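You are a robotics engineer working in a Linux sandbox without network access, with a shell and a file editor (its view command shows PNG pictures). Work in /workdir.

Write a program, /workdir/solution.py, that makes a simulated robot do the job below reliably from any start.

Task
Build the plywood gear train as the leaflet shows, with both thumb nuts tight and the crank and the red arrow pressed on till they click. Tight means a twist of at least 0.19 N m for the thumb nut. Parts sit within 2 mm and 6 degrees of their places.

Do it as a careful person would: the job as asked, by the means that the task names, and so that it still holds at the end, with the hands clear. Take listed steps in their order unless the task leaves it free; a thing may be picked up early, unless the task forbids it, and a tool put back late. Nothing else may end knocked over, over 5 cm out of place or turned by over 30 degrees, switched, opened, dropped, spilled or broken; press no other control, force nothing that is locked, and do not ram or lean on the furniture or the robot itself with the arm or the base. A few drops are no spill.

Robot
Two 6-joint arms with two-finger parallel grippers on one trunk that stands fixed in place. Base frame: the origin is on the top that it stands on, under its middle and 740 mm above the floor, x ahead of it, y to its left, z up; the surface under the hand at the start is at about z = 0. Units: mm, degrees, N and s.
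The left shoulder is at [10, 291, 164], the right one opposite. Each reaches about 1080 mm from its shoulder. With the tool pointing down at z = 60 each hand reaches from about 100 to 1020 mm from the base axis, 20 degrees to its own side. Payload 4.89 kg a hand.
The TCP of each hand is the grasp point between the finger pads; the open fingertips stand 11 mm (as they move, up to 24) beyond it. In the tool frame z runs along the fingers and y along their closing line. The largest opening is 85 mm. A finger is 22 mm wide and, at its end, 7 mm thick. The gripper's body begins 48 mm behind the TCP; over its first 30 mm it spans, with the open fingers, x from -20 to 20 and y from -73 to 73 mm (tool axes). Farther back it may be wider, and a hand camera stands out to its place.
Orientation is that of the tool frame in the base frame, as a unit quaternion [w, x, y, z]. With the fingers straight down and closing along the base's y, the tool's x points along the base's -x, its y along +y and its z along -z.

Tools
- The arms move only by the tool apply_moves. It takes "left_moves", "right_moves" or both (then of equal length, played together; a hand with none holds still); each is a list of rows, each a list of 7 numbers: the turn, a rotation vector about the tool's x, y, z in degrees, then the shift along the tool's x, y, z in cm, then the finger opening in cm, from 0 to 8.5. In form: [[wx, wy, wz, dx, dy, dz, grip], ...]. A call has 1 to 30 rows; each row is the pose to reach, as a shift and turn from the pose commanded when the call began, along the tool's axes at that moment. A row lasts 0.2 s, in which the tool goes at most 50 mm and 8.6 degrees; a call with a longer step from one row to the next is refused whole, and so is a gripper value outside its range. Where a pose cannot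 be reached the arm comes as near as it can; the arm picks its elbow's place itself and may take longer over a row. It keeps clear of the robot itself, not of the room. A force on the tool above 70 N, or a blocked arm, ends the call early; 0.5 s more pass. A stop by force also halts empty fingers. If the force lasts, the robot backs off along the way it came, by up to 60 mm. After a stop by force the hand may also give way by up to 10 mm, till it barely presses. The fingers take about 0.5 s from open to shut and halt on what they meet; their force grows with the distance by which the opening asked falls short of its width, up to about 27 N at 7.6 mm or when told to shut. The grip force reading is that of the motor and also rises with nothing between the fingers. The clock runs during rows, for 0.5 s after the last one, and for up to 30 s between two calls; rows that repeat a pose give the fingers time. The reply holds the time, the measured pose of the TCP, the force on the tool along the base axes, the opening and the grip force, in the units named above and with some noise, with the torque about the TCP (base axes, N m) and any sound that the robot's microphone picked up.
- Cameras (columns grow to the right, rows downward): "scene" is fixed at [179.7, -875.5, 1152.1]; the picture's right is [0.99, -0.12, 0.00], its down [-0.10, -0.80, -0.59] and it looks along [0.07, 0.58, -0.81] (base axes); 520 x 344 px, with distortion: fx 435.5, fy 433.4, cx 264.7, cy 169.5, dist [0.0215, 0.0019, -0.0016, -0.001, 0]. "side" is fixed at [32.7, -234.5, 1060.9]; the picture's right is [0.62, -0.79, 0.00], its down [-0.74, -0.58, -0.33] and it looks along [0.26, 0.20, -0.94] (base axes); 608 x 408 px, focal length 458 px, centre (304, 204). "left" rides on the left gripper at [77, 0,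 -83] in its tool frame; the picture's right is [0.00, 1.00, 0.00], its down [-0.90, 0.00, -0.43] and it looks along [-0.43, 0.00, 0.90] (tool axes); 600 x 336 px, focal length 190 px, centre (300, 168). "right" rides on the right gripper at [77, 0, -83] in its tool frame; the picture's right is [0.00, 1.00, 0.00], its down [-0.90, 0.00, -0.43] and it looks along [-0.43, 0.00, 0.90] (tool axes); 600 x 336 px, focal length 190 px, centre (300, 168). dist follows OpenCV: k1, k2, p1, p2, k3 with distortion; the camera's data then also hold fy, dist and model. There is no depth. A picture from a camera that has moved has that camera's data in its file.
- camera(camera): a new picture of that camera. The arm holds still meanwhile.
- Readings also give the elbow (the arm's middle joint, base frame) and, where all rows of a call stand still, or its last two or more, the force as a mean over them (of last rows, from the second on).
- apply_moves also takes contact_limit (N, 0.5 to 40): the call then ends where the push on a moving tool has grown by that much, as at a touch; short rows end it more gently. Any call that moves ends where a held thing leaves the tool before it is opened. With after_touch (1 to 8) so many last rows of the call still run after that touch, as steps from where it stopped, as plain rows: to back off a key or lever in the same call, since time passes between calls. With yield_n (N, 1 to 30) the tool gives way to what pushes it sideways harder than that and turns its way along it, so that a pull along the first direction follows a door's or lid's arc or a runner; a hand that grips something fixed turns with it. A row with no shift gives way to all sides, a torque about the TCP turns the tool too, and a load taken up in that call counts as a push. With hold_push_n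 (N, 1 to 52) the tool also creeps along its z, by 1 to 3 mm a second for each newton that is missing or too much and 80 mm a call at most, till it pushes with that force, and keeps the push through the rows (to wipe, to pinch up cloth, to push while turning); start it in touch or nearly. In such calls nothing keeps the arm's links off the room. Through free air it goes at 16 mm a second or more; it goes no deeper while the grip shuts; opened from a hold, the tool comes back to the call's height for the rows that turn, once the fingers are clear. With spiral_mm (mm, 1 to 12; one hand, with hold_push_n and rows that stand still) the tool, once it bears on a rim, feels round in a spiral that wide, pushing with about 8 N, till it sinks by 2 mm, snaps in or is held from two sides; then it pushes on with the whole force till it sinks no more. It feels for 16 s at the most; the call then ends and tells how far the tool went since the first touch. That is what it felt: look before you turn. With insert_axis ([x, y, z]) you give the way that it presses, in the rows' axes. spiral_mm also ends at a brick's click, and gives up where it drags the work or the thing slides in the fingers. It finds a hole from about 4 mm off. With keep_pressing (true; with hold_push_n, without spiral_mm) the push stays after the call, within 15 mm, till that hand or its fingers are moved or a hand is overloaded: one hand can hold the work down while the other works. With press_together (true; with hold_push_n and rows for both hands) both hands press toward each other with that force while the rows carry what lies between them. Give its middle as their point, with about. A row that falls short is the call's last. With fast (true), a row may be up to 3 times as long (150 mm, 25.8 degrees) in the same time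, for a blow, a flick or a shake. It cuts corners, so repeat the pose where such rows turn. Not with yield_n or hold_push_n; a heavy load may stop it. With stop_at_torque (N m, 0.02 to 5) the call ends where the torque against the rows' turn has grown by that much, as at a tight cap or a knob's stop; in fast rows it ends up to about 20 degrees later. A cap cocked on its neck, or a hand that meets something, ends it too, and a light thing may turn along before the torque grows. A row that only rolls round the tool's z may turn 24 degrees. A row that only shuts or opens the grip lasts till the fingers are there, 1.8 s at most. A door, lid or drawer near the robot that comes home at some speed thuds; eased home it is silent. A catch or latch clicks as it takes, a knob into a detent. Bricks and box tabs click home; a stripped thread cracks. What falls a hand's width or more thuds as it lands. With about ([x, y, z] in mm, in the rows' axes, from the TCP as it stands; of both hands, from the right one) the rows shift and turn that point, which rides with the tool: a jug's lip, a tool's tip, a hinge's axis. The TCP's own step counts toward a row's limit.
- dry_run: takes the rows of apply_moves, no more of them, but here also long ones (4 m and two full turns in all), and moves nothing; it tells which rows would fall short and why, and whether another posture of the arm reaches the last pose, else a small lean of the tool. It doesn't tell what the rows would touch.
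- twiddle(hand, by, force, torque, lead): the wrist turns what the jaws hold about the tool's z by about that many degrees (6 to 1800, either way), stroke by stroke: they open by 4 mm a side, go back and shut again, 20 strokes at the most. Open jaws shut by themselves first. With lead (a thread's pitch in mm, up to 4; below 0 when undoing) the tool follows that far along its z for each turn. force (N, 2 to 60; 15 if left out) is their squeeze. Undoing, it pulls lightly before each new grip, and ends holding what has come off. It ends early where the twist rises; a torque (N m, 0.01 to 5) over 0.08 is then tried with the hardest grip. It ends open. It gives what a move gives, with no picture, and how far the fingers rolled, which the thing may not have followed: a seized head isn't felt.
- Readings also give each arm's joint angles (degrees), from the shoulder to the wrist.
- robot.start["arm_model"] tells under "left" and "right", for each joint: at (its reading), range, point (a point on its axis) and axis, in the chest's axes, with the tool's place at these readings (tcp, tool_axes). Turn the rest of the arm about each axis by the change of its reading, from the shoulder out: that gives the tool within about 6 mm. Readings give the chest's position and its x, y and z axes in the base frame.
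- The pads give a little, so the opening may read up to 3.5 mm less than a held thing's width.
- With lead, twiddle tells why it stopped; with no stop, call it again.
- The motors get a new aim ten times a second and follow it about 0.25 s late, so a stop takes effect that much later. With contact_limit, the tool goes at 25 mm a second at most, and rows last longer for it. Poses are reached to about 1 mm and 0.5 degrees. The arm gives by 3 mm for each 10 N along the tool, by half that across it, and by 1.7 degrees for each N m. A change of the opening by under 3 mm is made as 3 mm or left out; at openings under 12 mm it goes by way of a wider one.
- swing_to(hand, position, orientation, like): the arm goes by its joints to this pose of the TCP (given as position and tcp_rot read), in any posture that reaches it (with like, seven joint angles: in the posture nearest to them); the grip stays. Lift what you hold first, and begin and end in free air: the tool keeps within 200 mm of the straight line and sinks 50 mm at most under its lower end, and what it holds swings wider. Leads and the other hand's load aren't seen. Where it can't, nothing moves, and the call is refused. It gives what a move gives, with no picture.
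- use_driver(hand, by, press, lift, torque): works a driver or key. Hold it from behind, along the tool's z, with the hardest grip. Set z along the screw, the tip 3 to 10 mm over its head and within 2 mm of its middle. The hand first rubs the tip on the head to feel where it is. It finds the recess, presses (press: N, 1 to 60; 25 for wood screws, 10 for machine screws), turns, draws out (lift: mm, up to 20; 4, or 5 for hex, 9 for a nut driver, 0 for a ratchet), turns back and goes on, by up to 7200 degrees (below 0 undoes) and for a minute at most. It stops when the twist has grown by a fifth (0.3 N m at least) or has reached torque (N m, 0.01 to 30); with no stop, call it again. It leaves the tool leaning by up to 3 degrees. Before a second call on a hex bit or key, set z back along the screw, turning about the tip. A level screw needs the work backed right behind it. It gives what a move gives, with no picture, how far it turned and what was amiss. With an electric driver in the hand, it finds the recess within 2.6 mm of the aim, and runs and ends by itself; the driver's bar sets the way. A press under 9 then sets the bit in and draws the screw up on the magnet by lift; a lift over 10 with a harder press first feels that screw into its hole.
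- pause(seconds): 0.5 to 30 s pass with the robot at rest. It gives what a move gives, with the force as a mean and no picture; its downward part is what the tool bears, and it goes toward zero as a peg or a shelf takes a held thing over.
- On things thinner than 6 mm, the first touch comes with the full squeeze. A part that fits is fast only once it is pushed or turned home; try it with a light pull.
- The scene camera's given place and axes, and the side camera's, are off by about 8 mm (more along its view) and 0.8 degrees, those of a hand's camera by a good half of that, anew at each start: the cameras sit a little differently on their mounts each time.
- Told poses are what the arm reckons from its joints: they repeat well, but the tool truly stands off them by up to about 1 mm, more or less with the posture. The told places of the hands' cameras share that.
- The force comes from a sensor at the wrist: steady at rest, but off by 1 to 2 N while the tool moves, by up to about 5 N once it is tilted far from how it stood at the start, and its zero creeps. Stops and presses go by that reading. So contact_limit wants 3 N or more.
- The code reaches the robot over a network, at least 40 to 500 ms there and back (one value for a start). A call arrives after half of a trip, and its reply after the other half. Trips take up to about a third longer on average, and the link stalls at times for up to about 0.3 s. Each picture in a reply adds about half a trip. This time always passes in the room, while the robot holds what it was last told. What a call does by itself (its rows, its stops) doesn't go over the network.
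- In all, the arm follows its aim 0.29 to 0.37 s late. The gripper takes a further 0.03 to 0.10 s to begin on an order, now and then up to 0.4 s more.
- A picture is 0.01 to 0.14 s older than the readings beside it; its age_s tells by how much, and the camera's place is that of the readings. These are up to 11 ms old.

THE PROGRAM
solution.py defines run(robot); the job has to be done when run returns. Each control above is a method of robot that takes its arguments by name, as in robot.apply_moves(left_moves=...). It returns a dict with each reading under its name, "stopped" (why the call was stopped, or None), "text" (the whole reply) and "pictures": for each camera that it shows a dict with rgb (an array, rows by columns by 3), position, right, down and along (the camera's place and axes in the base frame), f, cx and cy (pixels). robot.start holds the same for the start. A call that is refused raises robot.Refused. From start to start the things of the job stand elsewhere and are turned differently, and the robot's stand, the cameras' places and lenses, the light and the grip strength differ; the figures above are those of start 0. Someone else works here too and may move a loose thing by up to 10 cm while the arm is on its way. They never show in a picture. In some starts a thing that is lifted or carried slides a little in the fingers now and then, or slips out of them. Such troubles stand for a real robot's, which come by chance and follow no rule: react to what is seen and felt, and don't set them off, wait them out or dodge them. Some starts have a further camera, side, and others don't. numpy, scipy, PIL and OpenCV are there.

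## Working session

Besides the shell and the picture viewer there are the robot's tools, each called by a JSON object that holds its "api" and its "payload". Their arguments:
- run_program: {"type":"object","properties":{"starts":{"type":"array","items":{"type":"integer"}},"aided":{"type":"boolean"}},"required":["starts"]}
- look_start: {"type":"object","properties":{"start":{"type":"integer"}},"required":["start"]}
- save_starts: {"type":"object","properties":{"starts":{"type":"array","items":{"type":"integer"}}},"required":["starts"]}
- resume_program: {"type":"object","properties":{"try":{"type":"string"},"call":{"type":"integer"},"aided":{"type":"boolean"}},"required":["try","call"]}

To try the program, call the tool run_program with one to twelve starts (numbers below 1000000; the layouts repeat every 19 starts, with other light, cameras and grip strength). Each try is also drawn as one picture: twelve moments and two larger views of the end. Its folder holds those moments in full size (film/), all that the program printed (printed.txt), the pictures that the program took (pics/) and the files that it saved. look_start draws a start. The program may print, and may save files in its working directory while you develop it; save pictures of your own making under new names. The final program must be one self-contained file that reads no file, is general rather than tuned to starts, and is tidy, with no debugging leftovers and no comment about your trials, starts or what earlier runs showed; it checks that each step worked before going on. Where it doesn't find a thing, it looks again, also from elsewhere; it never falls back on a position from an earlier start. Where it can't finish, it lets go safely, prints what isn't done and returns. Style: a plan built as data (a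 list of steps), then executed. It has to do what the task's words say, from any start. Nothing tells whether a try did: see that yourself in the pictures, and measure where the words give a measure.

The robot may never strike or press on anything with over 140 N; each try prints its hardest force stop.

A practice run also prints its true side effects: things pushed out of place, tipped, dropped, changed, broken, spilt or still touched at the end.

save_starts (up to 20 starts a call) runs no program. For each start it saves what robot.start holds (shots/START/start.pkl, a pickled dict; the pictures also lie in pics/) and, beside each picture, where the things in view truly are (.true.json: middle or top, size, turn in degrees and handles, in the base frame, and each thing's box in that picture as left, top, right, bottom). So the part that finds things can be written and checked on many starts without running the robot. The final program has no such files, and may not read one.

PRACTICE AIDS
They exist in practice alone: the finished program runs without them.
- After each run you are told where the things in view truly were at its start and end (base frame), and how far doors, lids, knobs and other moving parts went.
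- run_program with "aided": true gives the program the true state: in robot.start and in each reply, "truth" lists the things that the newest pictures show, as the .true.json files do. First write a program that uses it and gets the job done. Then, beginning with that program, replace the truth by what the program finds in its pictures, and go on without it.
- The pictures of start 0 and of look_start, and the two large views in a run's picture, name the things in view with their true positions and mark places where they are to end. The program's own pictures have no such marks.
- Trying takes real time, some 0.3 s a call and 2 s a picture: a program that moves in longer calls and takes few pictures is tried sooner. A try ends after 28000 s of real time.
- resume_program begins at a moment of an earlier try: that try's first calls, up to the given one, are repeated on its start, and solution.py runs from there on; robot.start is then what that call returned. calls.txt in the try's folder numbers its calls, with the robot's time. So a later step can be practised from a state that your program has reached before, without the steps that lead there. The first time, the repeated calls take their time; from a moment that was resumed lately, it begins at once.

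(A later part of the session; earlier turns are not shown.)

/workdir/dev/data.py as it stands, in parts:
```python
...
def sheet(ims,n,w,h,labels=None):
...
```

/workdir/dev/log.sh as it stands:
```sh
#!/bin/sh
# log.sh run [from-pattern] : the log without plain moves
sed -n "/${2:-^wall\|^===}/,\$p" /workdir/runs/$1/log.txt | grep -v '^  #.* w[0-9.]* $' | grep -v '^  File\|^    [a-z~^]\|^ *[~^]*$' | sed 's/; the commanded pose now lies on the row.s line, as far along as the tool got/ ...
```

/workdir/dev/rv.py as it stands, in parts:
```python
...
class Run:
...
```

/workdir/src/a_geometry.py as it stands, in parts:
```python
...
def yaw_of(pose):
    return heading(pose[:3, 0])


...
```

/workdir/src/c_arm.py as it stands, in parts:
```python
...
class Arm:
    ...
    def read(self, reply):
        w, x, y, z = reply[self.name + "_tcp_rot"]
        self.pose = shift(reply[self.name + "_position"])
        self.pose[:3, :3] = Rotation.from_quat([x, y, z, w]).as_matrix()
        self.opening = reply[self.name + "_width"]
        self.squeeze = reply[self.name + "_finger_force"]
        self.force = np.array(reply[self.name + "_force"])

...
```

```bash
cd /workdir && ls runs | grep 014 && dev/log.sh 014_start51 "=== step 9" 520 | head -70
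```

```text
014_start38
014_start39
014_start42
014_start43
014_start48
014_start51
014_start54
014_start56
=== step 9 the thumb nut tight on the first post call 296 clock 621.5
 spot 299 True thumb nut c[ 183.89 -160.98    5.97] yaw 170.2 tilt 0.0 ~err[ 0.9 -1.  -0. ] yaw -156 tilt 180
 move right direct lean 0/0 worth 1.86 open 42 goal [321.5  203.61  61.84] tilt 0
   felt False miss [ 1.2 -0.1  0.1] 
 load 309 sup 0.52 d [-4.7 -0.   6.8] [-0.  -3.3 -0. ] thumb nut c[320.62 199.08 107.3 ] yaw -151.5 tilt 3.1 ~err[-0.4 -3.9 -7.7] yaw -115 tilt 179
 base sup 0.67 d [ 0.02 -0.14] 0.06 err[-0.4  0.7 -0. ] yaw -91 tilt 0
   felt False miss [-0.1  0.2  0.4] h 81.3
 load 312 sup 0.54 d [ 0.1  0.  -0. ] [-0.   0.2 -0.1] thumb nut c[321.23 203.96  87.37] yaw -151.3 tilt 0.4 ~err[ 0.2 -3.  -7.6] yaw -115 tilt 177
 base sup 0.70 d [ 0.12 -0.08] 0.05 err[-0.2  0.6 -0. ] yaw -91 tilt 0
   felt False miss [-0.1  0.3  0.9] h 66.7
 base sup 0.66 d [-0.61  0.22] -0.41 err[-0.9  0.8 -0. ] yaw -91 tilt 0
 onpin 316 -2.6 thumb nut c[321.66 203.64  65.41] yaw -151.3 tilt 0.0 ~err[-0.3 -7.4 -9.6] yaw -119 tilt 129
   felt False miss [ 0.1 -0.1  0.2] 
  #322 705s twiddle r0 hand=right by=1440.0 torque=0.27 lead=1.0 p[324.1 202.   90.9] F[-1.5 -0.7  0.4] T[ 0.08 -0.08  0.01] w5.5 heard: thud, thud | fingers rolled: 310.0 | strokes: 2 | stopped: the grip shut on nothing
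  #323 732s twiddle r0 hand=right by=979.37 torque=0.27 lead=1.0 p[324.  202.2  90.5] F[-0.6 -0.7 -0.4] T[ 0.09 -0.06  0.01] w12.9 fingers rolled: 196.0 | strokes: 4 | stopped: it turns too hard, or the strokes slip, at about 0.13 N m
  #324 757s twiddle r0 hand=right by=835.37 torque=0.27 lead=1.0 p[323.7 201.9  90. ] F[-0.8 -0.2  0.2] T[ 0.03 -0.1  -0.01] w12.9 fingers rolled: 146.0 | strokes: 4 | stopped: it turns too hard, or the strokes slip, at about 0.14 N m
  #325 785s twiddle r0 hand=right by=655.37 torque=0.27 lead=1.0 p[323.8 202.   89.8] F[-0.6 -0.2 -0.4] T[ 0.04 -0.07  0.  ] w12.9 fingers rolled: 242.0 | strokes: 4 | stopped: it turns too hard, or the strokes slip, at about 0.09 N m
  #326 823s twiddle r0 hand=right by=583.37 torque=0.27 lead=1.0 p[323.9 201.9  89.5] F[-0.8 -0.2 -0.4] T[ 0.03 -0.08  0.  ] w12.9 fingers rolled: 583.0 | strokes: 4
  #327 860s twiddle r0 hand=right by=475.37 torque=0.27 lead=1.0 p[324.  202.2  89.2] F[-0.6 -0.3 -0.3] T[ 0.05 -0.08 -0.01] w12.9 fingers rolled: 475.0 | strokes: 4
  #328 886s twiddle r0 hand=right by=367.37 torque=0.27 lead=1.0 p[323.7 202.4  89.1] F[-0.6 -0.6  0.1] T[ 0.1  -0.07  0.  ] w12.9 fingers rolled: 95.0 | strokes: 4 | stopped: it turns too hard, or the strokes slip, at about 0.13 N m
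  #329 912s twiddle r0 hand=right by=360.0 torque=0.27 lead=1.0 p[323.1 202.3  89.4] F[ 0.  -0.1 -0.1] T[0.03 0.01 0.  ] w12.9 fingers rolled: 166.0 | strokes: 4 | stopped: it turns too hard, or the strokes slip, at about 0.11 N m
TROUBLE #329 the thumb nut does not get tight
the thumb nut tight on the first post: the thumb nut does not get tight
   felt False miss [-0.  -0.1  0.2] 
  #334 954s twiddle r0 hand=right by=1440.0 torque=0.27 lead=1.0 p[322.3 202.9  94. ] F[-0.8 -0.3 -0.1] T[ 0.06 -0.09 -0.01] w12.9 fingers rolled: 343.0 | strokes: 4 | stopped: it turns too hard, or the strokes slip, at about 0.08 N m
  #335 1010s twiddle r0 hand=right by=1440.0 torque=0.27 lead=1.0 p[322.4 203.1  93.6] F[ 0.  -0.2 -0.6] T[0.04 0.02 0.01] w12.9 fingers rolled: 436.0 | strokes: 7 | stopped: it turns too hard, or the strokes slip, at about 0.10 N m
  #336 1038s twiddle r0 hand=right by=1440.0 torque=0.27 lead=1.0 p[322.1 203.2  93.4] F[-0.4 -0.2 -0.5] T[ 0.03 -0.05  0.  ] w12.9 fingers rolled: 166.0 | strokes: 4 | stopped: it turns too hard, or the strokes slip, at about 0.10 N m
  #337 1065s twiddle r0 hand=right by=1440.0 torque=0.27 lead=1.0 p[321.9 203.1  93.2] F[-0.5 -0.1  0.3] T[-0.02 -0.04  0.  ] w12.9 fingers rolled: 212.0 | strokes: 4 | stopped: it turns too hard, or the strokes slip, at about 0.10 N m
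  #338 1126s twiddle r0 hand=right by=1440.0 torque=0.27 lead=1.0 p[321.4 203.6  92.8] F[ 0.  -0.4 -0.1] T[0.05 0.02 0.  ] w12.9 fingers rolled: 970.0 | strokes: 6
  #339 1171s twiddle r0 hand=right by=1440.0 torque=0.27 lead=1.0 p[321.5 203.1  93.1] F[-0.2 -0.1 -0.1] T[ 0.01 -0.02  0.  ] w12.9 fingers rolled: 365.0 | strokes: 5 | stopped: it turns too hard, or the strokes slip, at about 0.12 N m
  #340 1197s twiddle r0 hand=right by=1440.0 torque=0.27 lead=1.0 p[321.3 203.9  93. ] F[-0.3 -0.4  0.7] T[ 0.07 -0.03  0.01] w12.9 fingers rolled: 145.0 | strokes: 4 | stopped: it turns too hard, or the strokes slip, at about 0.16 N m
  #341 1245s twiddle r0 hand=right by=1440.0 torque=0.27 lead=1.0 p[320.9 203.4  92.3] F[-0.7 -0.6  0.2] T[ 0.09 -0.06  0.  ] w12.9 fingers rolled: 422.0 | strokes: 7 | stopped: it turns too hard, or the strokes slip, at about 0.09 N m
TROUBLE #341 the thumb nut does not get tight
the thumb nut tight on the first post: the thumb nut does not get tight
   felt False miss [-1.6  0.5 -0.5] 
  #347 1323s twiddle l0 hand=left by=1440.0 torque=0.27 lead=1.0 p[320.3 203.9  92.3] F[ 0.6 -0.7 -0.3] T[0.09 0.11 0.  ] w12.9 fingers rolled: 1090.0 | strokes: 7
  #348 1383s twiddle l0 hand=left by=1440.0 torque=0.27 lead=1.0 p[320.2 204.   90.8] F[ 0.5 -0.9 -0.3] T[0.12 0.08 0.  ] w12.9 fingers rolled: 900.0 | strokes: 6
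  #349 1443s twiddle l0 hand=left by=943.37 torque=0.27 lead=1.0 p[320.8 204.3  89.9] F[ 0.7 -0.7  0.1] T[ 0.09  0.11 -0.03] w12.9 fingers rolled: 900.0 | strokes: 6
  #350 1491s twiddle l0 hand=left by=619.37 torque=0.27 lead=1.0 p[320.4 203.4  88.9] F[ 0.3 -0.8 -0.9] T[0.11 0.07 0.  ] w12.9 fingers rolled: 619.0 | strokes: 5
  #351 1520s twiddle l0 hand=left by=360.0 torque=0.27 lead=1.0 p[319.7 204.1  88.4] F[ 0.7 -0.6 -0.1] T[ 0.08  0.12 -0.02] w12.9 fingers rolled: 360.0 | strokes: 4
  #352 1548s twiddle l0 hand=left by=360.0 torque=0.27 lead=1.0 p[319.6 204.   88.2] F[ 0.  -0.7 -0.1] T[ 0.1   0.02 -0.03] w12.9 fingers rolled: 360.0 | strokes: 4
  #353 1587s twiddle l0 hand=left by=360.0 torque=0.27 lead=1.0 p[319.4 203.8  87.9] F[ 0.2  0.  -0.5] T[-0.03  0.05 -0.02] w12.9 fingers rolled: 360.0 | strokes: 6
  #354 1615s twiddle l0 hand=left by=360.0 torque=0.27 lead=0.05 p[319.5 203.8  87.9] F[ 0.8 -0.6 -0.3] T[ 0.08  0.13 -0.01] w12.9 fingers rolled: 360.0 | strokes: 4
TROUBLE #354 the thumb nut does not get tight
the thumb nut tight on the first post: the thumb nut does not get tight
   felt False miss [ 0.1 -0.7 -0.4] 
  #361 1666s twiddle r0 hand=right by=1440.0 torque=0.27 lead=1.0 p[319.9 203.5  93.9] F[-0.6 -0.4 -0.4] T[ 0.09 -0.05  0.  ] w12.9 fingers rolled: 357.0 | strokes: 4 | stopped: it turns too hard, or the strokes slip, at about 0.10 N m
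  #362 1732s twiddle r0 hand=right by=1440.0 torque=0.27 lead=1.0 p[319.9 203.4  93.6] F[ 0.2 -0.8 -0.2] T[0.12 0.06 0.  ] w12.9 fingers rolled: 491.0 | strokes: 10 | stopped: it turns too hard, or the strokes slip, at about 0.11 N m
  #363 1793s twiddle r0 hand=right by=1440.0 torque=0.27 lead=1.0 p[320.2 203.5  93. ] F[-0.6 -0.7 -0.2] T[ 0.11 -0.06  0.01] w12.9 fingers rolled: 670.0 | strokes: 9
  #364 1872s twiddle r0 hand=right by=1440.0 torque=0.27 lead=1.0 p[320.3 203.2  92.2] F[-0.1 -0.6  0.1] T[ 0.11 -0.01  0.01] w12.9 fingers rolled: 808.0 | strokes: 9 | stopped: it turns too hard, or the strokes slip, at about 0.08 N m
  #365 1932s twiddle r0 hand=right by=1440.0 torque=0.27 lead=1.0 p[320.3 203.5  92.1] F[-0.4  0.  -0.4] T[ 0.02 -0.04  0.  ] w12.9 fingers rolled: 940.0 | strokes: 6
  #366 2008s twiddle r0 hand=right by=1411.37 torque=0.27 lead=1.0 p[320.6 203.7  91. ] F[-0.6 -0.1 -0.5] T[ 0.03 -0.03  0.01] w12.9 fingers rolled: 546.0 | strokes: 10 | stopped: it turns too hard, or the strokes slip, at about 0.12 N m
  #367 2047s twiddle r0 hand=right by=1015.37 torque=0.27 lead=1.0 p[320.6 203.8  90.3] F[-0.1 -0.1 -0.6] T[0.05 0.02 0.  ] w12.9 fingers rolled: 418.0 | strokes: 5 | stopped: it turns too hard, or the strokes slip, at about 0.11 N m
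  #368 2123s twiddle r0 hand=right by=763.37 torque=0.27 lead=1.0 p[320.  204.   89.2] F[-0.4  0.1 -0.9] T[ 0.   -0.03 -0.02] w12.9 fingers rolled: 594.0 | strokes: 10 | stopped: it turns too hard, or the strokes slip, at about 0.11 N m
TROUBLE #368 the thumb nut does not get tight
the thumb nut tight on the first post: the thumb nut does not get tight
   felt False miss [ 0.3 -0.4 -0.2] 
  #374 2203s twiddle l0 hand=left by=1440.0 torque=0.27 lead=1.0 p[319.8 203.2  92. ] F[-0.1  0.  -0.1] T[-0.01 -0.01 -0.02] w12.9 fingers rolled: 1090.0 | strokes: 7
  #375 2263s twiddle l0 hand=left by=1375.37 torque=0.27 lead=1.0 p[319.  203.4  90.1] F[ 0.7 -0.4 -0.1] T[ 0.04  0.12 -0.01] w12.9 fingers rolled: 900.0 | strokes: 6
  #376 2312s twiddle l0 hand=left by=691.37 torque=0.27 lead=1.0 p[318.7 203.3  89.5] F[ 0.4 -0.3 -0.1] T[ 0.02  0.05 -0.02] w12.9 fingers rolled: 691.0 | strokes: 5
  #377 2359s twiddle l0 hand=left by=475.37 torque=0.27 lead=1.0 p[318.8 203.9  88.1] F[ 0.  -0.8  0.3] T[ 0.1   0.   -0.02] w12.9 fingers rolled: 475.0 | strokes: 6
  #378 2398s twiddle l0 hand=left by=360.0 torque=0.27 lead=0.05 p[318.9 203.   87.5] F[ 0.6  0.  -0.1] T[ 0.    0.09 -0.04] w12.9 fingers rolled: 360.0 | strokes: 6
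  #379 2437s twiddle l0 hand=left by=360.0 torque=0.27 lead=0.05 p[318.7 203.4  86.5] F[0.6 0.5 0.4] T[-0.07  0.08 -0.03] w12.9 fingers rolled: 360.0 | strokes: 6
  #380 2463s twiddle l0 hand=left by=360.0 torque=0.27 lead=0.05 p[319.2 203.1  86.4] F[ 0.2 -0.1  0.3] T[ 0.01  0.03 -0.04] w12.9 fingers rolled: 96.0 | strokes: 4 | stopped: it turns too hard, or the strokes slip, at about 0.09 N m
  #381 2490s twiddle l0 hand=left by=360.0 torque=0.27 lead=0.05 p[318.7 203.4  86.5] F[ 0.4 -0.2  0. ] T[ 0.01  0.06 -0.05] w12.9 fingers rolled: 146.0 | strokes: 4 | stopped: it turns too hard, or the strokes slip, at about 0.09 N m
TROUBLE #381 the thumb nut does not get tight
the thumb nut tight on the first post: the thumb nut does not get tight
   felt False miss [-0.2 -0.4 -0.8] 
  #388 2559s twiddle r0 hand=right by=1440.0 torque=0.27 lead=1.0 p[319.3 203.1  93.5] F[-0.1 -0.3  0. ] T[ 0.04 -0.01  0.01] w12.9 fingers rolled: 547.0 | strokes: 7 | stopped: it turns too hard, or the strokes slip, at about 0.10 N m
  #389 2584s twiddle r0 hand=right by=1440.0 torque=0.27 lead=1.0 p[319.  203.6  93.4] F[-0.1 -0.3  0. ] T[ 0.05  0.01 -0.02] w12.9 fingers rolled: 106.0 | strokes: 4 | stopped: it turns too hard, or the strokes slip, at about 0.12 N m
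```

```bash
cd /workdir && dev/log.sh 014_start54 "=== step 7" 420 | head -50; echo; dev/log.sh 014_start39 "=== step 2" 420 | head -50
```

```text
=== step 7 the pillar sleeve on the second post call 269 clock 572.0
 spot 272 True pillar sleeve c[ 310.91 -240.02   18.06] yaw 4.4 tilt 0.0 ~err[ -4.1   1.  -15.9] yaw -59 tilt 0
 move right direct lean 0/0 worth 2.29 open 34 goal [434.67  70.55  20.45] tilt 0
  #277 593s  r29 contact=6.0 p[ 314.9 -239.8   39.1] F[-0.2  0.9  0.7] T[-0.08 -0.1   0.02] w33.7 stopped in row 29 (right hand): TOUCH
   felt True miss [ 1.  -0.1  3.9] 
TROUBLE #278 the fingers did not close on the pillar sleeve as they should
the pillar sleeve on the second post: the fingers did not close on the pillar sleeve as they should
 spot 282 True pillar sleeve c[ 316.39 -236.86   18.05] yaw 99.5 tilt 0.0 ~err[  1.4   4.1 -15.9] yaw -59 tilt 0
 move right direct lean 0/0 worth 2.29 open 34 goal [434.67  70.55  20.45] tilt 0
TROUBLE #286 the pillar sleeve has moved
the pillar sleeve on the second post: the pillar sleeve has moved
 spot 290 True pillar sleeve c[ 313.98 -236.66   18.05] yaw 99.5 tilt 0.0 ~err[ -1.    4.3 -16. ] yaw -59 tilt 0
 move right direct lean 0/0 worth 2.29 open 34 goal [434.67  70.55  20.45] tilt 0
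TROUBLE #295 the pillar sleeve has moved
the pillar sleeve on the second post: the pillar sleeve has moved
 spot 299 True pillar sleeve c[ 311.48 -243.59   18.06] yaw -130.4 tilt 0.0 ~err[ -3.5  -2.6 -15.9] yaw -59 tilt 0
 move right direct lean 0/0 worth 2.29 open 34 goal [434.67  70.55  20.45] tilt 0
TROUBLE #303 the pillar sleeve has moved
the pillar sleeve on the second post: the pillar sleeve has moved
 spot 307 True pillar sleeve c[ 317.87 -237.85   18.05] yaw -112.1 tilt 0.0 ~err[  2.9   3.1 -15.9] yaw -59 tilt 0
 move right direct lean 0/0 worth 2.29 open 34 goal [434.67  70.55  20.45] tilt 0
TROUBLE #311 the pillar sleeve has moved
the pillar sleeve on the second post: the pillar sleeve has moved
 spot 315 True pillar sleeve c[ 316.57 -244.23   18.06] yaw -150.5 tilt 0.0 ~err[  1.6  -3.2 -15.9] yaw -59 tilt 0
 move right direct lean 0/0 worth 2.29 open 34 goal [434.67  70.55  20.45] tilt 0
TROUBLE #319 the pillar sleeve has moved
the pillar sleeve on the second post: the pillar sleeve has moved
 spot 323 True pillar sleeve c[ 312.92 -244.48   18.05] yaw -150.5 tilt 0.0 ~err[ -2.1  -3.5 -15.9] yaw -59 tilt 0
 move right direct lean 0/0 worth 2.29 open 34 goal [434.67  70.55  20.45] tilt 0
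  #328 691s  r29 contact=6.0 p[ 313.9 -246.5   39. ] F[-0.3  0.6  1. ] T[-0.03 -0.09  0.  ] w33.7 stopped in row 29 (right hand): TOUCH
   felt True miss [ 0.4 -0.5  3.7] 
TROUBLE #329 the fingers did not close on the pillar sleeve as they should
the pillar sleeve on the second post: the fingers did not close on the pillar sleeve as they should
Stopped, because the pillar sleeve on the second post went wrong 7 times. Not done: the pillar sleeve on the second post; the bridge plate on the sleeves; the thumb nut tight on the first post; the thumb nut tight on the second post; the arrow pressed on the output gear; the crank pressed on the drive pinion.
END clock 697.7 cpu 203

=== step 2 the drive pinion on the first axle call 119 clock 222.8
 spot 122 True drive pinion c[471.94 360.86  34.26] yaw -11.4 tilt 0.0 ~err[-0.1 -0.1  0.3] yaw 169 tilt 0
 round 3 drive pinion c[472.08 360.69  34.33] yaw -11.7 tilt 0.0 ~err[ 0.1 -0.3  0.3] yaw 169 tilt 0
 move left direct lean 0/0 worth 2.33 open 30 goal [304.67 101.31  21.67] tilt 0
   felt False miss [ 0.6  0.1 -0.4] 
  #139 269s  l4  p[472.2 360.2 138.6] F[ 0.6 -0.1  0.4] T[ 0.02  0.09 -0.03] w0.0 stopped in row 4 (left hand): the held thing left the tool
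TROUBLE #139 the drive pinion slipped out of the fingers
the drive pinion on the first axle: the drive pinion slipped out of the fingers
 spot 143 True drive pinion c[517.62 360.54  11.93] yaw 93.1 tilt 102.3 ~err[-0.4 -0.5  0.9] yaw 4 tilt 102
 spot 146 True drive pinion c[517.89 360.46  11.5 ] yaw 93.1 tilt 102.1 ~err[-0.1 -0.5  0.5] yaw 4 tilt 102
 round 3 drive pinion c[517.96 360.7   11.65] yaw 4.3 tilt 101.9 ~err[-0.  -0.3  0.7] yaw 4 tilt 102
 move left interim lean 62/40 worth 0.47 open 30 goal [470. 420.   0.] tilt 0
  #157 296s  l21  p[529.5 371.6 227.1] F[-0.1 -0.2  3.9] T[-0.08 -0.34  0.  ] w30.1 the left wrist leant on something, up to 43 N | hardest press of base, trunk or arm so far: 42 N | stops so far: 1 | stopped in row 15 (left hand): the arm was blocked (hand on something outside)
TROUBLE #157 the left hand met something on its way
the drive pinion on the first axle: the left hand met something on its way
  #158 298s  l6  p[538.4 377.8 133.8] F[-0.1 -1.1  0.3] T[ 0.16 -0.02 -0.01] w30.1 the left wrist leant on something, up to 16 N | hardest press of base, trunk or arm so far: 42 N | stops so far: 1
 spot 160 True drive pinion c[517.98 360.56  11.46] yaw 7.9 tilt 102.3 ~err[-0.  -0.4  0.5] yaw 4 tilt 102
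  #161 302s  l3  p[544.7 382.1  62. ] F[ 0.5 -0.6 -0.5] T[0.13 0.01 0.05] w30.1 hardest press of base, trunk or arm so far: 42 N | stops so far: 1
  #164 306s  l5  p[525.  393.6  62.4] F[ 0.6 -0.1  0. ] T[0.02 0.07 0.03] w30.1 hardest press of base, trunk or arm so far: 42 N | stops so far: 1
  #167 309s  l2  p[519.7 394.3  61.9] F[ 0.4 -0.2  0.1] T[0.04 0.08 0.01] w30.1 hardest press of base, trunk or arm so far: 42 N | stops so far: 1
 round 3 drive pinion c[518.   360.85  11.15] yaw 4.7 tilt 101.8 ~err[-0.  -0.1  0.2] yaw 4 tilt 102
 move left interim lean 62/40 worth 0.48 open 30 goal [470. 420.   0.] tilt 0
  #170 312s  l1  p[519.7 394.3  61.9] F[ 0.3 -0.2  0.2] T[0.04 0.06 0.01] w30.1 hardest press of base, trunk or arm so far: 42 N | stops so far: 1
  #171 317s  l22  p[519.5 372.1 224.5] F[ 0.5 -0.5  3. ] T[-0.01 -0.17 -0.03] w30.1 the left wrist leant on something, up to 59 N | hardest press of base, trunk or arm so far: 54 N | stops so far: 2 | stopped in row 15 (left hand): the arm was blocked (hand on something outside)
TROUBLE #171 the left hand met something on its way
the drive pinion on the first axle: the left hand met something on its way
  #172 319s  l6  p[538.8 376.5 134.2] F[ 0.4 -0.7 -0.2] T[0.13 0.06 0.  ] w30.1 hardest press of base, trunk or arm so far: 54 N | stops so far: 2
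 spot 174 True drive pinion c[518.08 360.77  11.04] yaw 5.3 tilt 102.3 ~err[ 0.1 -0.2  0. ] yaw 4 tilt 102
  #175 323s  l3  p[546.4 379.9  62.2] F[ 0.  -0.8 -1. ] T[ 0.16 -0.05  0.05] w30.1 hardest press of base, trunk or arm so far: 54 N | stops so far: 2
  #178 327s  l6  p[527.3 393.1  62.5] F[-0.2 -0.4  0.6] T[ 0.04 -0.03 -0.02] w30.1 hardest press of base, trunk or arm so far: 54 N | stops so far: 2
  #181 330s  l2  p[520.9 394.4  62.3] F[ 0.4 -0.2  0.6] T[0.02 0.06 0.01] w30.1 hardest press of base, trunk or arm so far: 54 N | stops so far: 2
 round 3 drive pinion c[518.1  360.94  11.1 ] yaw 4.2 tilt 102.0 ~err[ 0.1 -0.1  0.1] yaw 4 tilt 102
 move left interim lean 62/40 worth 0.44 open 30 goal [470. 420.   0.] tilt 0
  #184 333s  l1  p[520.9 394.4  62.3] F[ 0.2 -0.6  0.6] T[0.06 0.04 0.01] w30.1 hardest press of base, trunk or arm so far: 54 N | stops so far: 2
  #185 338s  l22  p[519.7 371.2 226.4] F[-0.2 -1.   3.2] T[ 0.03 -0.27 -0.1 ] w30.1 the left wrist leant on something, up to 60 N | hardest press of base, trunk or arm so far: 57 N | stops so far: 3 | stopped in row 15 (left hand): the arm was blocked (hand on something outside)
TROUBLE #185 the left hand met something on its way
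the drive pinion on the first axle: the left hand met something on its way
  #186 340s  l6  p[539.4 376.1 134.2] F[ 0.4 -1.  -0.1] T[0.14 0.06 0.01] w30.1 hardest press of base, trunk or arm so far: 57 N | stops so far: 3
 spot 188 True drive pinion c[518.15 360.76  10.99] yaw 3.5 tilt 102.2 ~err[ 0.2 -0.2 -0. ] yaw 4 tilt 102
  #189 344s  l3  p[546.7 379.   62.4] F[ 0.1 -0.7 -0.4] T[ 0.15 -0.01  0.05] w30.1 hardest press of base, trunk or arm so far: 57 N | stops so far: 3
  #192 347s  l5  p[528.1 392.7  61.5] F[ 0.5 -0.4 -0.1] T[0.06 0.08 0.03] w30.1 hardest press of base, trunk or arm so far: 57 N | stops so far: 3
  #195 350s  l2  p[522.4 393.9  62.1] F[-0.3 -0.7  0.4] T[ 0.09 -0.02 -0.04] w30.1 hardest press of base, trunk or arm so far: 57 N | stops so far: 3
 round 3 drive pinion c[518.14 360.98  10.84] yaw 4.3 tilt 101.8 ~err[ 0.1 -0.  -0.2] yaw 4 tilt 102
 move left interim lean 62/40 worth 0.46 open 30 goal [470. 420.   0.] tilt 0
  #198 354s  l1  p[522.4 393.9  62.1] F[-0.4 -0.4  0.5] T[ 0.05 -0.05 -0.06] w30.1 hardest press of base, trunk or arm so far: 57 N | stops so far: 3
  #199 358s  l22  p[520.4 371.2 224.5] F[ 0.1 -0.8  4.1] T[ 0.03 -0.33 -0.1 ] w30.1 the left wrist leant on something, up to 43 N | hardest press of base, trunk or arm so far: 57 N | stops so far: 4 | stopped in row 15 (left hand): the arm was blocked (hand on something outside)
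TROUBLE #199 the left hand met something on its way
the drive pinion on the first axle: the left hand met something on its way
  #200 361s  l6  p[539.7 375.3 133.6] F[ 0.4 -1.2 -0.1] T[0.15 0.04 0.02] w30.1 hardest press of base, trunk or arm so far: 57 N | stops so far: 4
 spot 202 True drive pinion c[518.17 360.73  10.77] yaw 4.7 tilt 102.1 ~err[ 0.2 -0.3 -0.2] yaw 4 tilt 102
```

View /workdir/runs/014_start39/film.png

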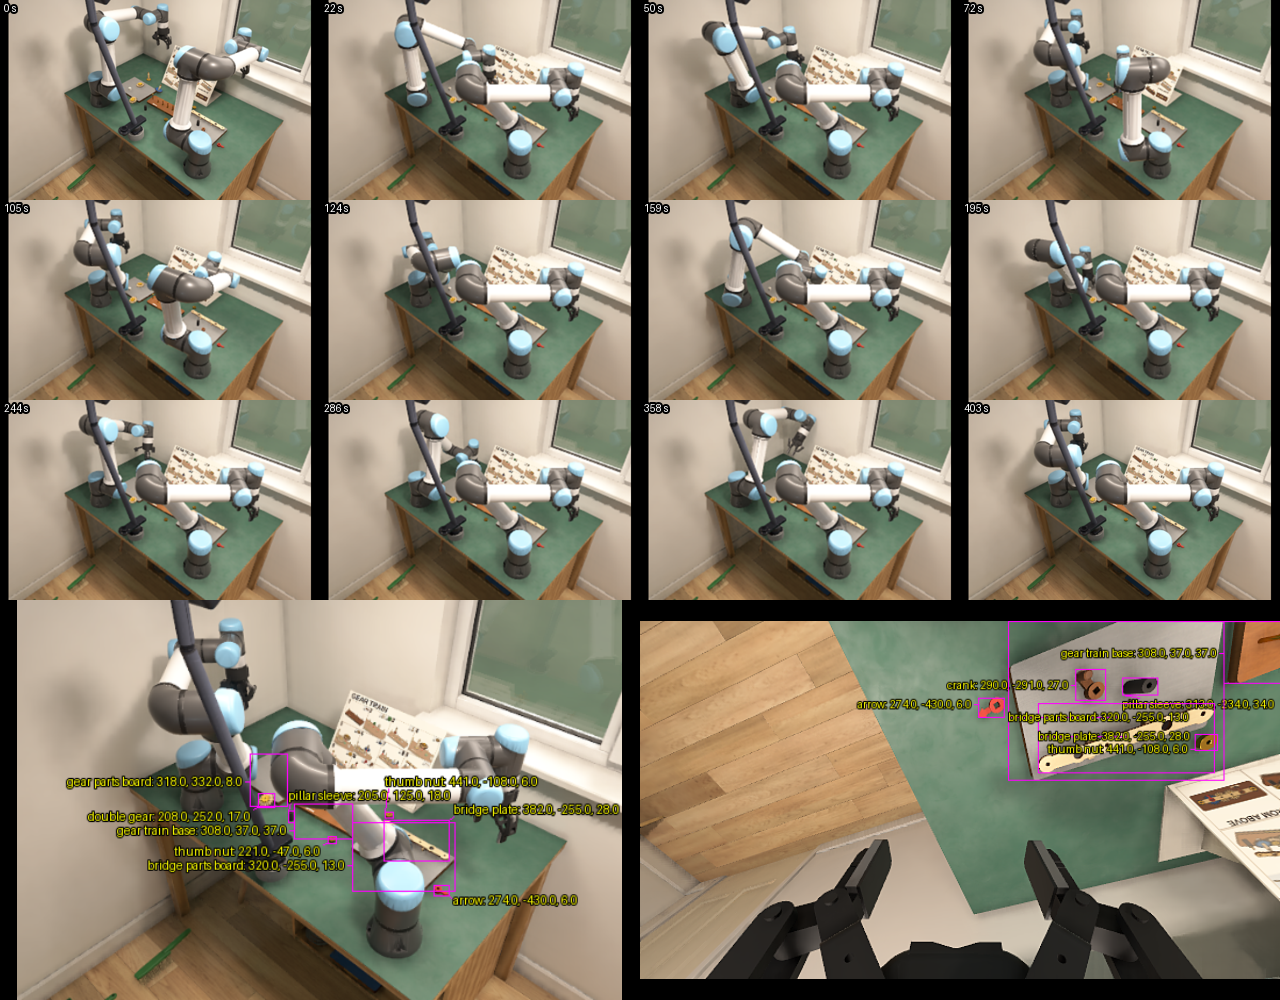

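View /workdir/runs/014_start56/film.png

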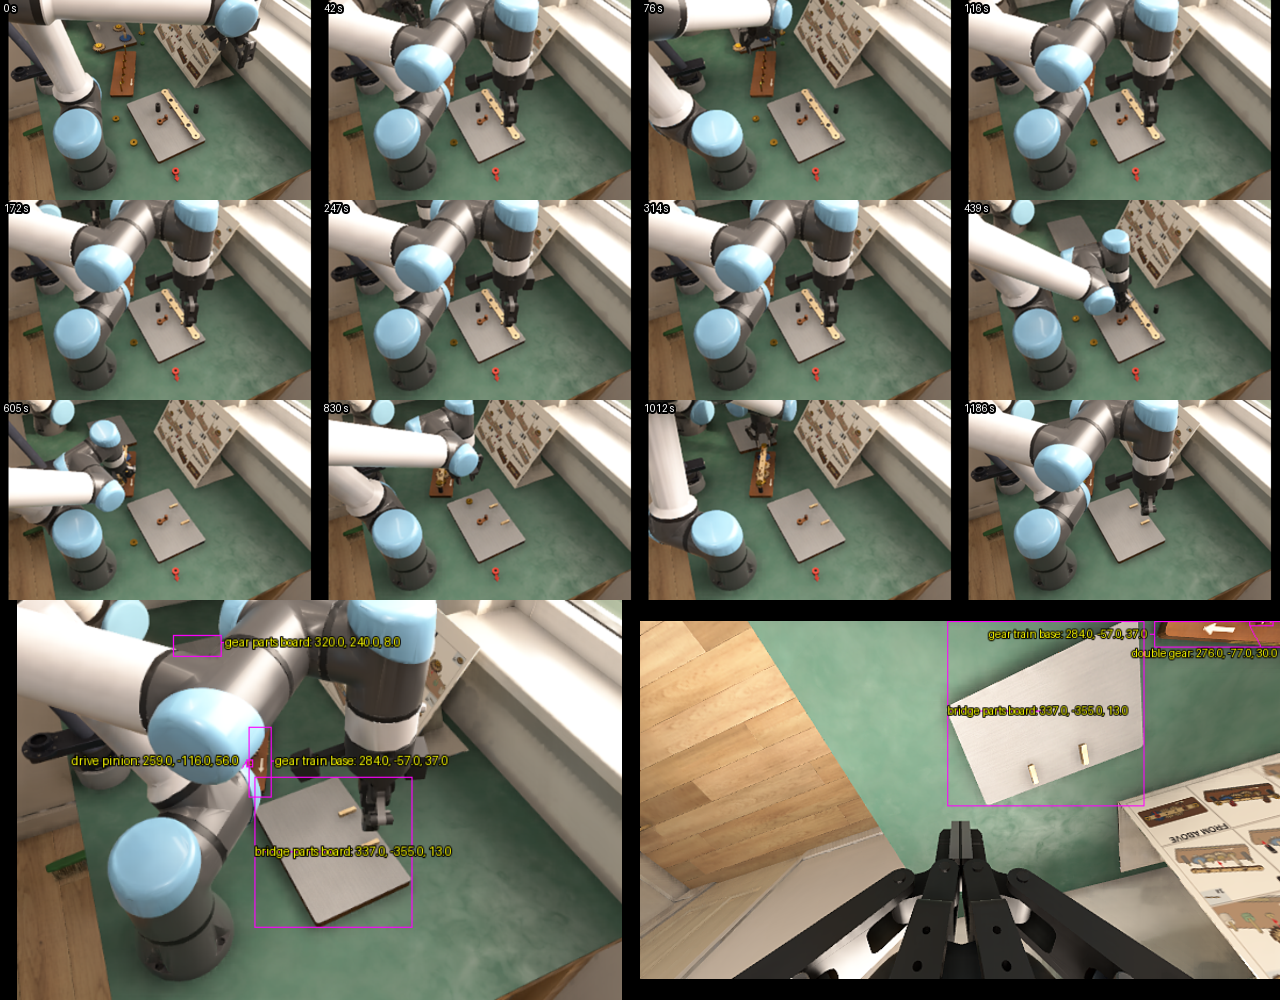

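```bash
cd /workdir && ls -la --time-style=full-iso runs/014_start*/ | grep -v "^total" | awk '{print $5,$7,$9}' | cut -c1-60 | head -70; grep -a "found\|^wall" runs/014_start54/log.txt | cut -c1-160; cat dev/rv.py
```

```text
  
4096 07:36:43.816104359 .
4096 07:37:02.388105142 ..
4096 07:38:34.368109022 .link
0 07:36:43.816104359 log.txt
4096 07:38:34.363923289 pics
0 07:36:42.532960882 printed.txt
105198 07:36:42.119145636 solution.py
  
  
4096 08:08:24.476184526 .
4096 07:37:02.388105142 ..
4618 00:00:00.000000000 calls.txt
4096 08:08:24.392184522 film
1524199 00:00:00.000000000 film.png
17624 08:08:04.000183662 log.txt
4096 08:07:56.928183364 pics
440 08:08:04.008183662 printed.txt
105198 07:37:01.333818979 solution.py
381351 08:08:04.008183662 spy.pkl
  
  
4096 07:37:03.616105194 .
4096 07:37:02.388105142 ..
4096 07:38:56.492109955 .link
0 07:37:03.616105194 log.txt
4096 07:38:56.465766738 pics
0 07:37:02.874586691 printed.txt
105198 07:37:02.410533249 solution.py
  
  
4096 07:36:44.004104367 .
4096 07:37:02.388105142 ..
4096 07:38:36.896109129 .link
0 07:36:44.004104367 log.txt
4096 07:38:36.883328801 pics
0 07:36:42.938271312 printed.txt
105198 07:36:42.466175624 solution.py
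  
  
4096 07:37:00.824105076 .
4096 07:37:02.388105142 ..
4096 07:38:51.064109726 .link
0 07:37:00.824105076 log.txt
4096 07:38:51.052813396 pics
0 07:37:00.015150666 printed.txt
105198 07:36:59.630523321 solution.py
  
  
4096 11:13:55.284654005 .
4096 07:37:02.388105142 ..
8663 00:00:00.000000000 calls.txt
4096 11:13:55.248654003 film
1582792 00:00:00.000000000 film.png
38243 11:12:40.236650839 log.txt
4096 08:16:49.140205812 pics
394 11:12:40.248650840 printed.txt
105198 07:36:42.736555347 solution.py
522730 11:12:40.244650840 spy.pkl
  
  
4096 08:15:46.700203178 .
4096 07:37:02.388105142 ..
6894 00:00:00.000000000 calls.txt
4096 08:15:46.576203173 film
1569663 00:00:00.000000000 film.png
23267 08:15:23.108202183 log.txt
4096 08:15:09.900201626 pics
418 08:15:23.124202184 printed.txt
105198 07:36:42.914425465 solution.py
wall 698.0 [('left', array([ 0.72, -0.09,  4.26]), array([0.49, 0.11, 0.36])), ('right', array([-2.98,  3.7 ,  8.21]), array([-0.32,  1.21, -2.62]))]
 found base c[322.85  62.35  37.9 ] yaw 1.2 tilt 0.1 ~err[-1.2  0.3  0.9] yaw -2 tilt 0
 found leaflet c[604.69  97.84 131.31] yaw -89.6 tilt 0.0 ~err[-7.3  1.8 -1.7] yaw -90 tilt 0
 found bridge board c[301.24 358.57  15.07] yaw -93.7 tilt 0.1 ~err[  2.2 627.6   2.1] yaw -90 tilt 0
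 found gear board c[103.56 765.98   8.  ] yaw -0.1 tilt 0.0 ~err[-197.4  418.     0. ] yaw -94 tilt 0
 found bridge plate c[423.49 701.68   2.96] yaw -0.2 tilt 0.0 ~err[ 62.5 970.7 -25. ] yaw -90 tilt 0
 found output gear c[378.86 245.08  41.37] yaw 119.4 tilt 0.0 ~err[-1.1  0.1  0.4] yaw -161 tilt 0
 found double gear c[345.12 355.8   24.28] yaw -80.8 tilt 0.0 ~err[-0.9 -0.2  0.3] yaw -81 tilt 0
 found double gear c[178.64 364.51   8.54] yaw -124.9 tilt 0.0 ~err[-1.4  0.5  0.5] yaw 55 tilt 0
 found drive pinion c[249.19 165.47  34.25] yaw 110.0 tilt 0.0 ~err[-0.8  0.5  0.2] yaw -178 tilt 0
 found pillar sleeve c[374.97 -47.92  18.03] yaw 0.0 tilt 0.0 ~err[5.  2.1 0. ] yaw 12 tilt 0
 found pillar sleeve c[ 305.44 -240.43   18.18] yaw 41.4 tilt 4.3 ~err[ -9.6   0.6 -15.8] yaw -59 tilt 0
 found short spacer c[464.51 426.69   4.78] yaw -2.2 tilt 0.0 ~err[-0.5 -0.3 -0.2] yaw -157 tilt 0
 found tall spacer c[273.77 365.39  25.34] yaw -90.6 tilt 0.0 ~err[-0.2  0.4  0.3] yaw 180 tilt 0
# reload the views of a run
exec(open('/workdir/dev/data.py').read())
ALLKINDS={k.name:k for k in(BASE,LEAFLET,GEAR_BOARD,BRIDGE_BOARD,*KIT)}
class Stub:
    class Refused(Exception): pass
    def __init__(s,n): s.start=pickle.load(open(f'/workdir/shots/{n%19}/start.pkl','rb'))
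class Run:
    def __init__(s,name):
        s.name=name; s.dir='/workdir/runs/'+name; s.d=pickle.load(open(s.dir+'/spy.pkl','rb')); s.meta={m['n']:m for m in s.d['views']}; s.stub=Stub(int(name.split('start')[1]))
        s.files=sorted(f for f in glob.glob(s.dir+'/pics/*.png') if ('left' in f or 'right' in f) and not os.path.basename(f).startswith('000'))
        s.files.sort(key=lambda f:int(os.path.basename(f).split('_')[0])); s.files=dict(zip(s.meta,s.files[-len(s.meta):]))
    def bench(s,n):
        st=s.meta[n]['state']; b=Builder(s.stub)
        b.things=[Thing(ALLKINDS[k],np.array(p)) for k,p in st['things']]; b.base=b.things[0] if b.things else None; b.left=st['left']; b.walls=[box(-500,900,b.left,b.left+50,0,1500)]
        b.fitted={PLAN[i]:b.things[j] for i,j in st['fitted'].items()}
        for a,d in zip(b.arms,st['arms']):
            a.mount,a.cast,a.home,a.grip,a.hold,a.pose,a.opening=d['mount'],d['cast'],d['home'],d['grip'],d['hold'],d['pose'],d['opening']; a.aim=a.pose; a.load=None if d['load'] is None else b.things[d['load']]
        return b
    def view(s,n,b=None):
        m=s.meta[n]; c=s.bench(n); arm=c.arms[m['cam']=='right']; cam=m['tool']@CAMERA_MOUNT
        p=dict(rgb=cv2.imread(s.files[n])[...,::-1].copy(),right=cam[:3,0],down=cam[:3,1],along=cam[:3,2],position=cam[:3,3],f=m['f'],cx=m['centre'][0]+.5,cy=m['centre'][1]+.5)
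        v=View(p,arm,c.other(arm)); v.n=n; v.truth=m['truth']; v.tag=m['tag']; v.b=c
        if b: v.arm=b.arms[m['cam']=='right']
        return v
    def near(s,v,kind,place):
        return min((t for t in v.b.things if t.kind is kind),key=lambda t:norm(t.middle[:2]-place[:2]))
def zoom(v,centre,items=(),k=6,size=240,stretch=False):
    u=v.project(np.array(centre,float)[None])[0]; M=np.array([[k,0,size/2-k*u[0]],[0,k,size/2-k*u[1]]],float)
    im=cv2.warpAffine(v.rgb[...,::-1].copy(),M,(size,size),flags=cv2.INTER_CUBIC)
    if stretch: im=cv2.normalize(im,None,0,255,cv2.NORM_MINMAX)
    for kind,p in items:
        pts,_,off,tr=v.compare(kind,p,[],1)
        if len(pts):
            for q,w in zip(v.project(pts),tr): cv2.circle(im,tuple(np.round(M@[*q,1]).astype(int).tolist()),1,(255,0,255) if w>.2 else (255,255,0),-1)
    return im
```

```bash
cd /workdir && ls -la --time-style=full-iso runs/014_start56/log.txt && export OMP_NUM_THREADS=1 OPENBLAS_NUM_THREADS=1 && cat > dev/q1.py <<'E'
exec(open('/workdir/dev/rv.py').read())
r=Run('014_start54'); ims=[];lab=[]
for n,m in list(r.meta.items())[:24]:
    print(n,m['cam'],m['tag'],m['tool'][:3,3].round(),[ (round(yaw_of(p),1),p[:2,3].round(1)) for k,p in m['state']['things'][:1]],[a['cast'].round(2) for a in m['state']['arms']])
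    if m['cam']=='right' or n<12: ims.append(cv2.imread(r.files[n])); lab.append(n)
cv2.imwrite('v/q1.png',sheet(ims[:12],3,600,336,lab))
E
python dev/q1.py
```

```text
-rw-r--r-- 1 agent agent 35334 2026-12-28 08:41:30.456268291 +0000 runs/014_start56/log.txt
6 left ['_run_code', 'survey', 'find_base', 'overview'] [331. 250. 340.] [] [array([0., 0.]), array([0., 0.])]
8 right ['_run_code', 'survey', 'find_base', 'overview'] [ 330. -250.  339.] [] [array([0., 0.]), array([0., 0.])]
12 left ['_run_module_as_main', '_run_code', 'survey', 'look_at'] [326.  39. 161.] [(-1.4, array([326. ,  59.4]))] [array([ 0.09, -0.03]), array([ 0.06, -0.02])]
15 left ['_run_module_as_main', '_run_code', 'survey', 'look_at'] [347.  59. 161.] [(-1.4, array([326. ,  59.4]))] [array([ 0.09, -0.03]), array([ 0.06, -0.02])]
18 left ['_run_module_as_main', '_run_code', 'survey', 'look_at'] [327.  80. 161.] [(-1.4, array([326. ,  59.4]))] [array([ 0.09, -0.03]), array([ 0.06, -0.02])]
22 left ['_run_module_as_main', '_run_code', 'survey', 'look_at'] [305.  60. 160.] [(-1.4, array([326. ,  59.4]))] [array([ 0.09, -0.03]), array([ 0.06, -0.02])]
26 left ['_run_code', 'survey', 'scan', 'look_at'] [210. 209. 194.] [(-1.4, array([326. ,  59.4]))] [array([ 0.09, -0.03]), array([ 0.06, -0.02])]
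29 left ['_run_code', 'survey', 'scan', 'look_at'] [400. 209. 194.] [(-1.4, array([326. ,  59.4]))] [array([ 0.09, -0.03]), array([ 0.06, -0.02])]
32 left ['_run_code', 'survey', 'scan', 'look_at'] [400. 379. 195.] [(-1.4, array([326. ,  59.4]))] [array([ 0.09, -0.03]), array([ 0.06, -0.02])]
35 left ['_run_code', 'survey', 'scan', 'look_at'] [400. 549. 195.] [(-1.4, array([326. ,  59.4]))] [array([ 0.09, -0.03]), array([ 0.06, -0.02])]
38 left ['_run_code', 'survey', 'scan', 'look_at'] [211. 548. 195.] [(-1.4, array([326. ,  59.4]))] [array([ 0.09, -0.03]), array([ 0.06, -0.02])]
41 left ['_run_code', 'survey', 'scan', 'look_at'] [245. 358. 194.] [(-1.4, array([326. ,  59.4]))] [array([ 0.09, -0.03]), array([ 0.06, -0.02])]
45 right ['_run_module_as_main', '_run_code', 'survey', 'look_at'] [324.  83. 160.] [(-1.8, array([323. ,  62.8]))] [array([ 0.09, -0.03]), array([ 0.06, -0.02])]
48 right ['_run_module_as_main', '_run_code', 'survey', 'look_at'] [344.  63. 160.] [(-1.8, array([323. ,  62.8]))] [array([ 0.09, -0.03]), array([ 0.06, -0.02])]
51 right ['_run_module_as_main', '_run_code', 'survey', 'look_at'] [324.  42. 160.] [(-1.8, array([323. ,  62.8]))] [array([ 0.09, -0.03]), array([ 0.06, -0.02])]
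55 right ['_run_module_as_main', '_run_code', 'survey', 'look_at'] [302.  63. 161.] [(-1.8, array([323. ,  62.8]))] [array([ 0.09, -0.03]), array([ 0.06, -0.02])]
59 right ['_run_code', 'survey', 'scan', 'look_at'] [ 210. -193.  194.] [(-1.8, array([323. ,  62.8]))] [array([ 0.09, -0.03]), array([ 0.06, -0.02])]
62 right ['_run_code', 'survey', 'scan', 'look_at'] [ 400. -193.  194.] [(-1.8, array([323. ,  62.8]))] [array([ 0.09, -0.03]), array([ 0.06, -0.02])]
65 right ['_run_code', 'survey', 'scan', 'look_at'] [ 400. -363.  195.] [(-1.8, array([323. ,  62.8]))] [array([ 0.09, -0.03]), array([ 0.06, -0.02])]
68 right ['_run_code', 'survey', 'scan', 'look_at'] [ 400. -533.  195.] [(-1.8, array([323. ,  62.8]))] [array([ 0.09, -0.03]), array([ 0.06, -0.02])]
71 right ['_run_code', 'survey', 'scan', 'look_at'] [ 210. -533.  194.] [(-1.8, array([323. ,  62.8]))] [array([ 0.09, -0.03]), array([ 0.06, -0.02])]
74 right ['_run_code', 'survey', 'scan', 'look_at'] [ 246. -342.  194.] [(-1.8, array([323. ,  62.8]))] [array([ 0.09, -0.03]), array([ 0.06, -0.02])]
78 left ['attempt', 'fetch', 'study', 'look_at'] [492. 435. 116.] [(1.2, array([322.8,  62.3]))] [array([ 0.09, -0.03]), array([ 0.06, -0.02])]
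82 left ['carry_out', 'attempt', 'fetch', 'take'] [465. 427. 116.] [(1.2, array([322.8,  62.3]))] [array([ 0.09, -0.03]), array([ 0.06, -0.02])]
```

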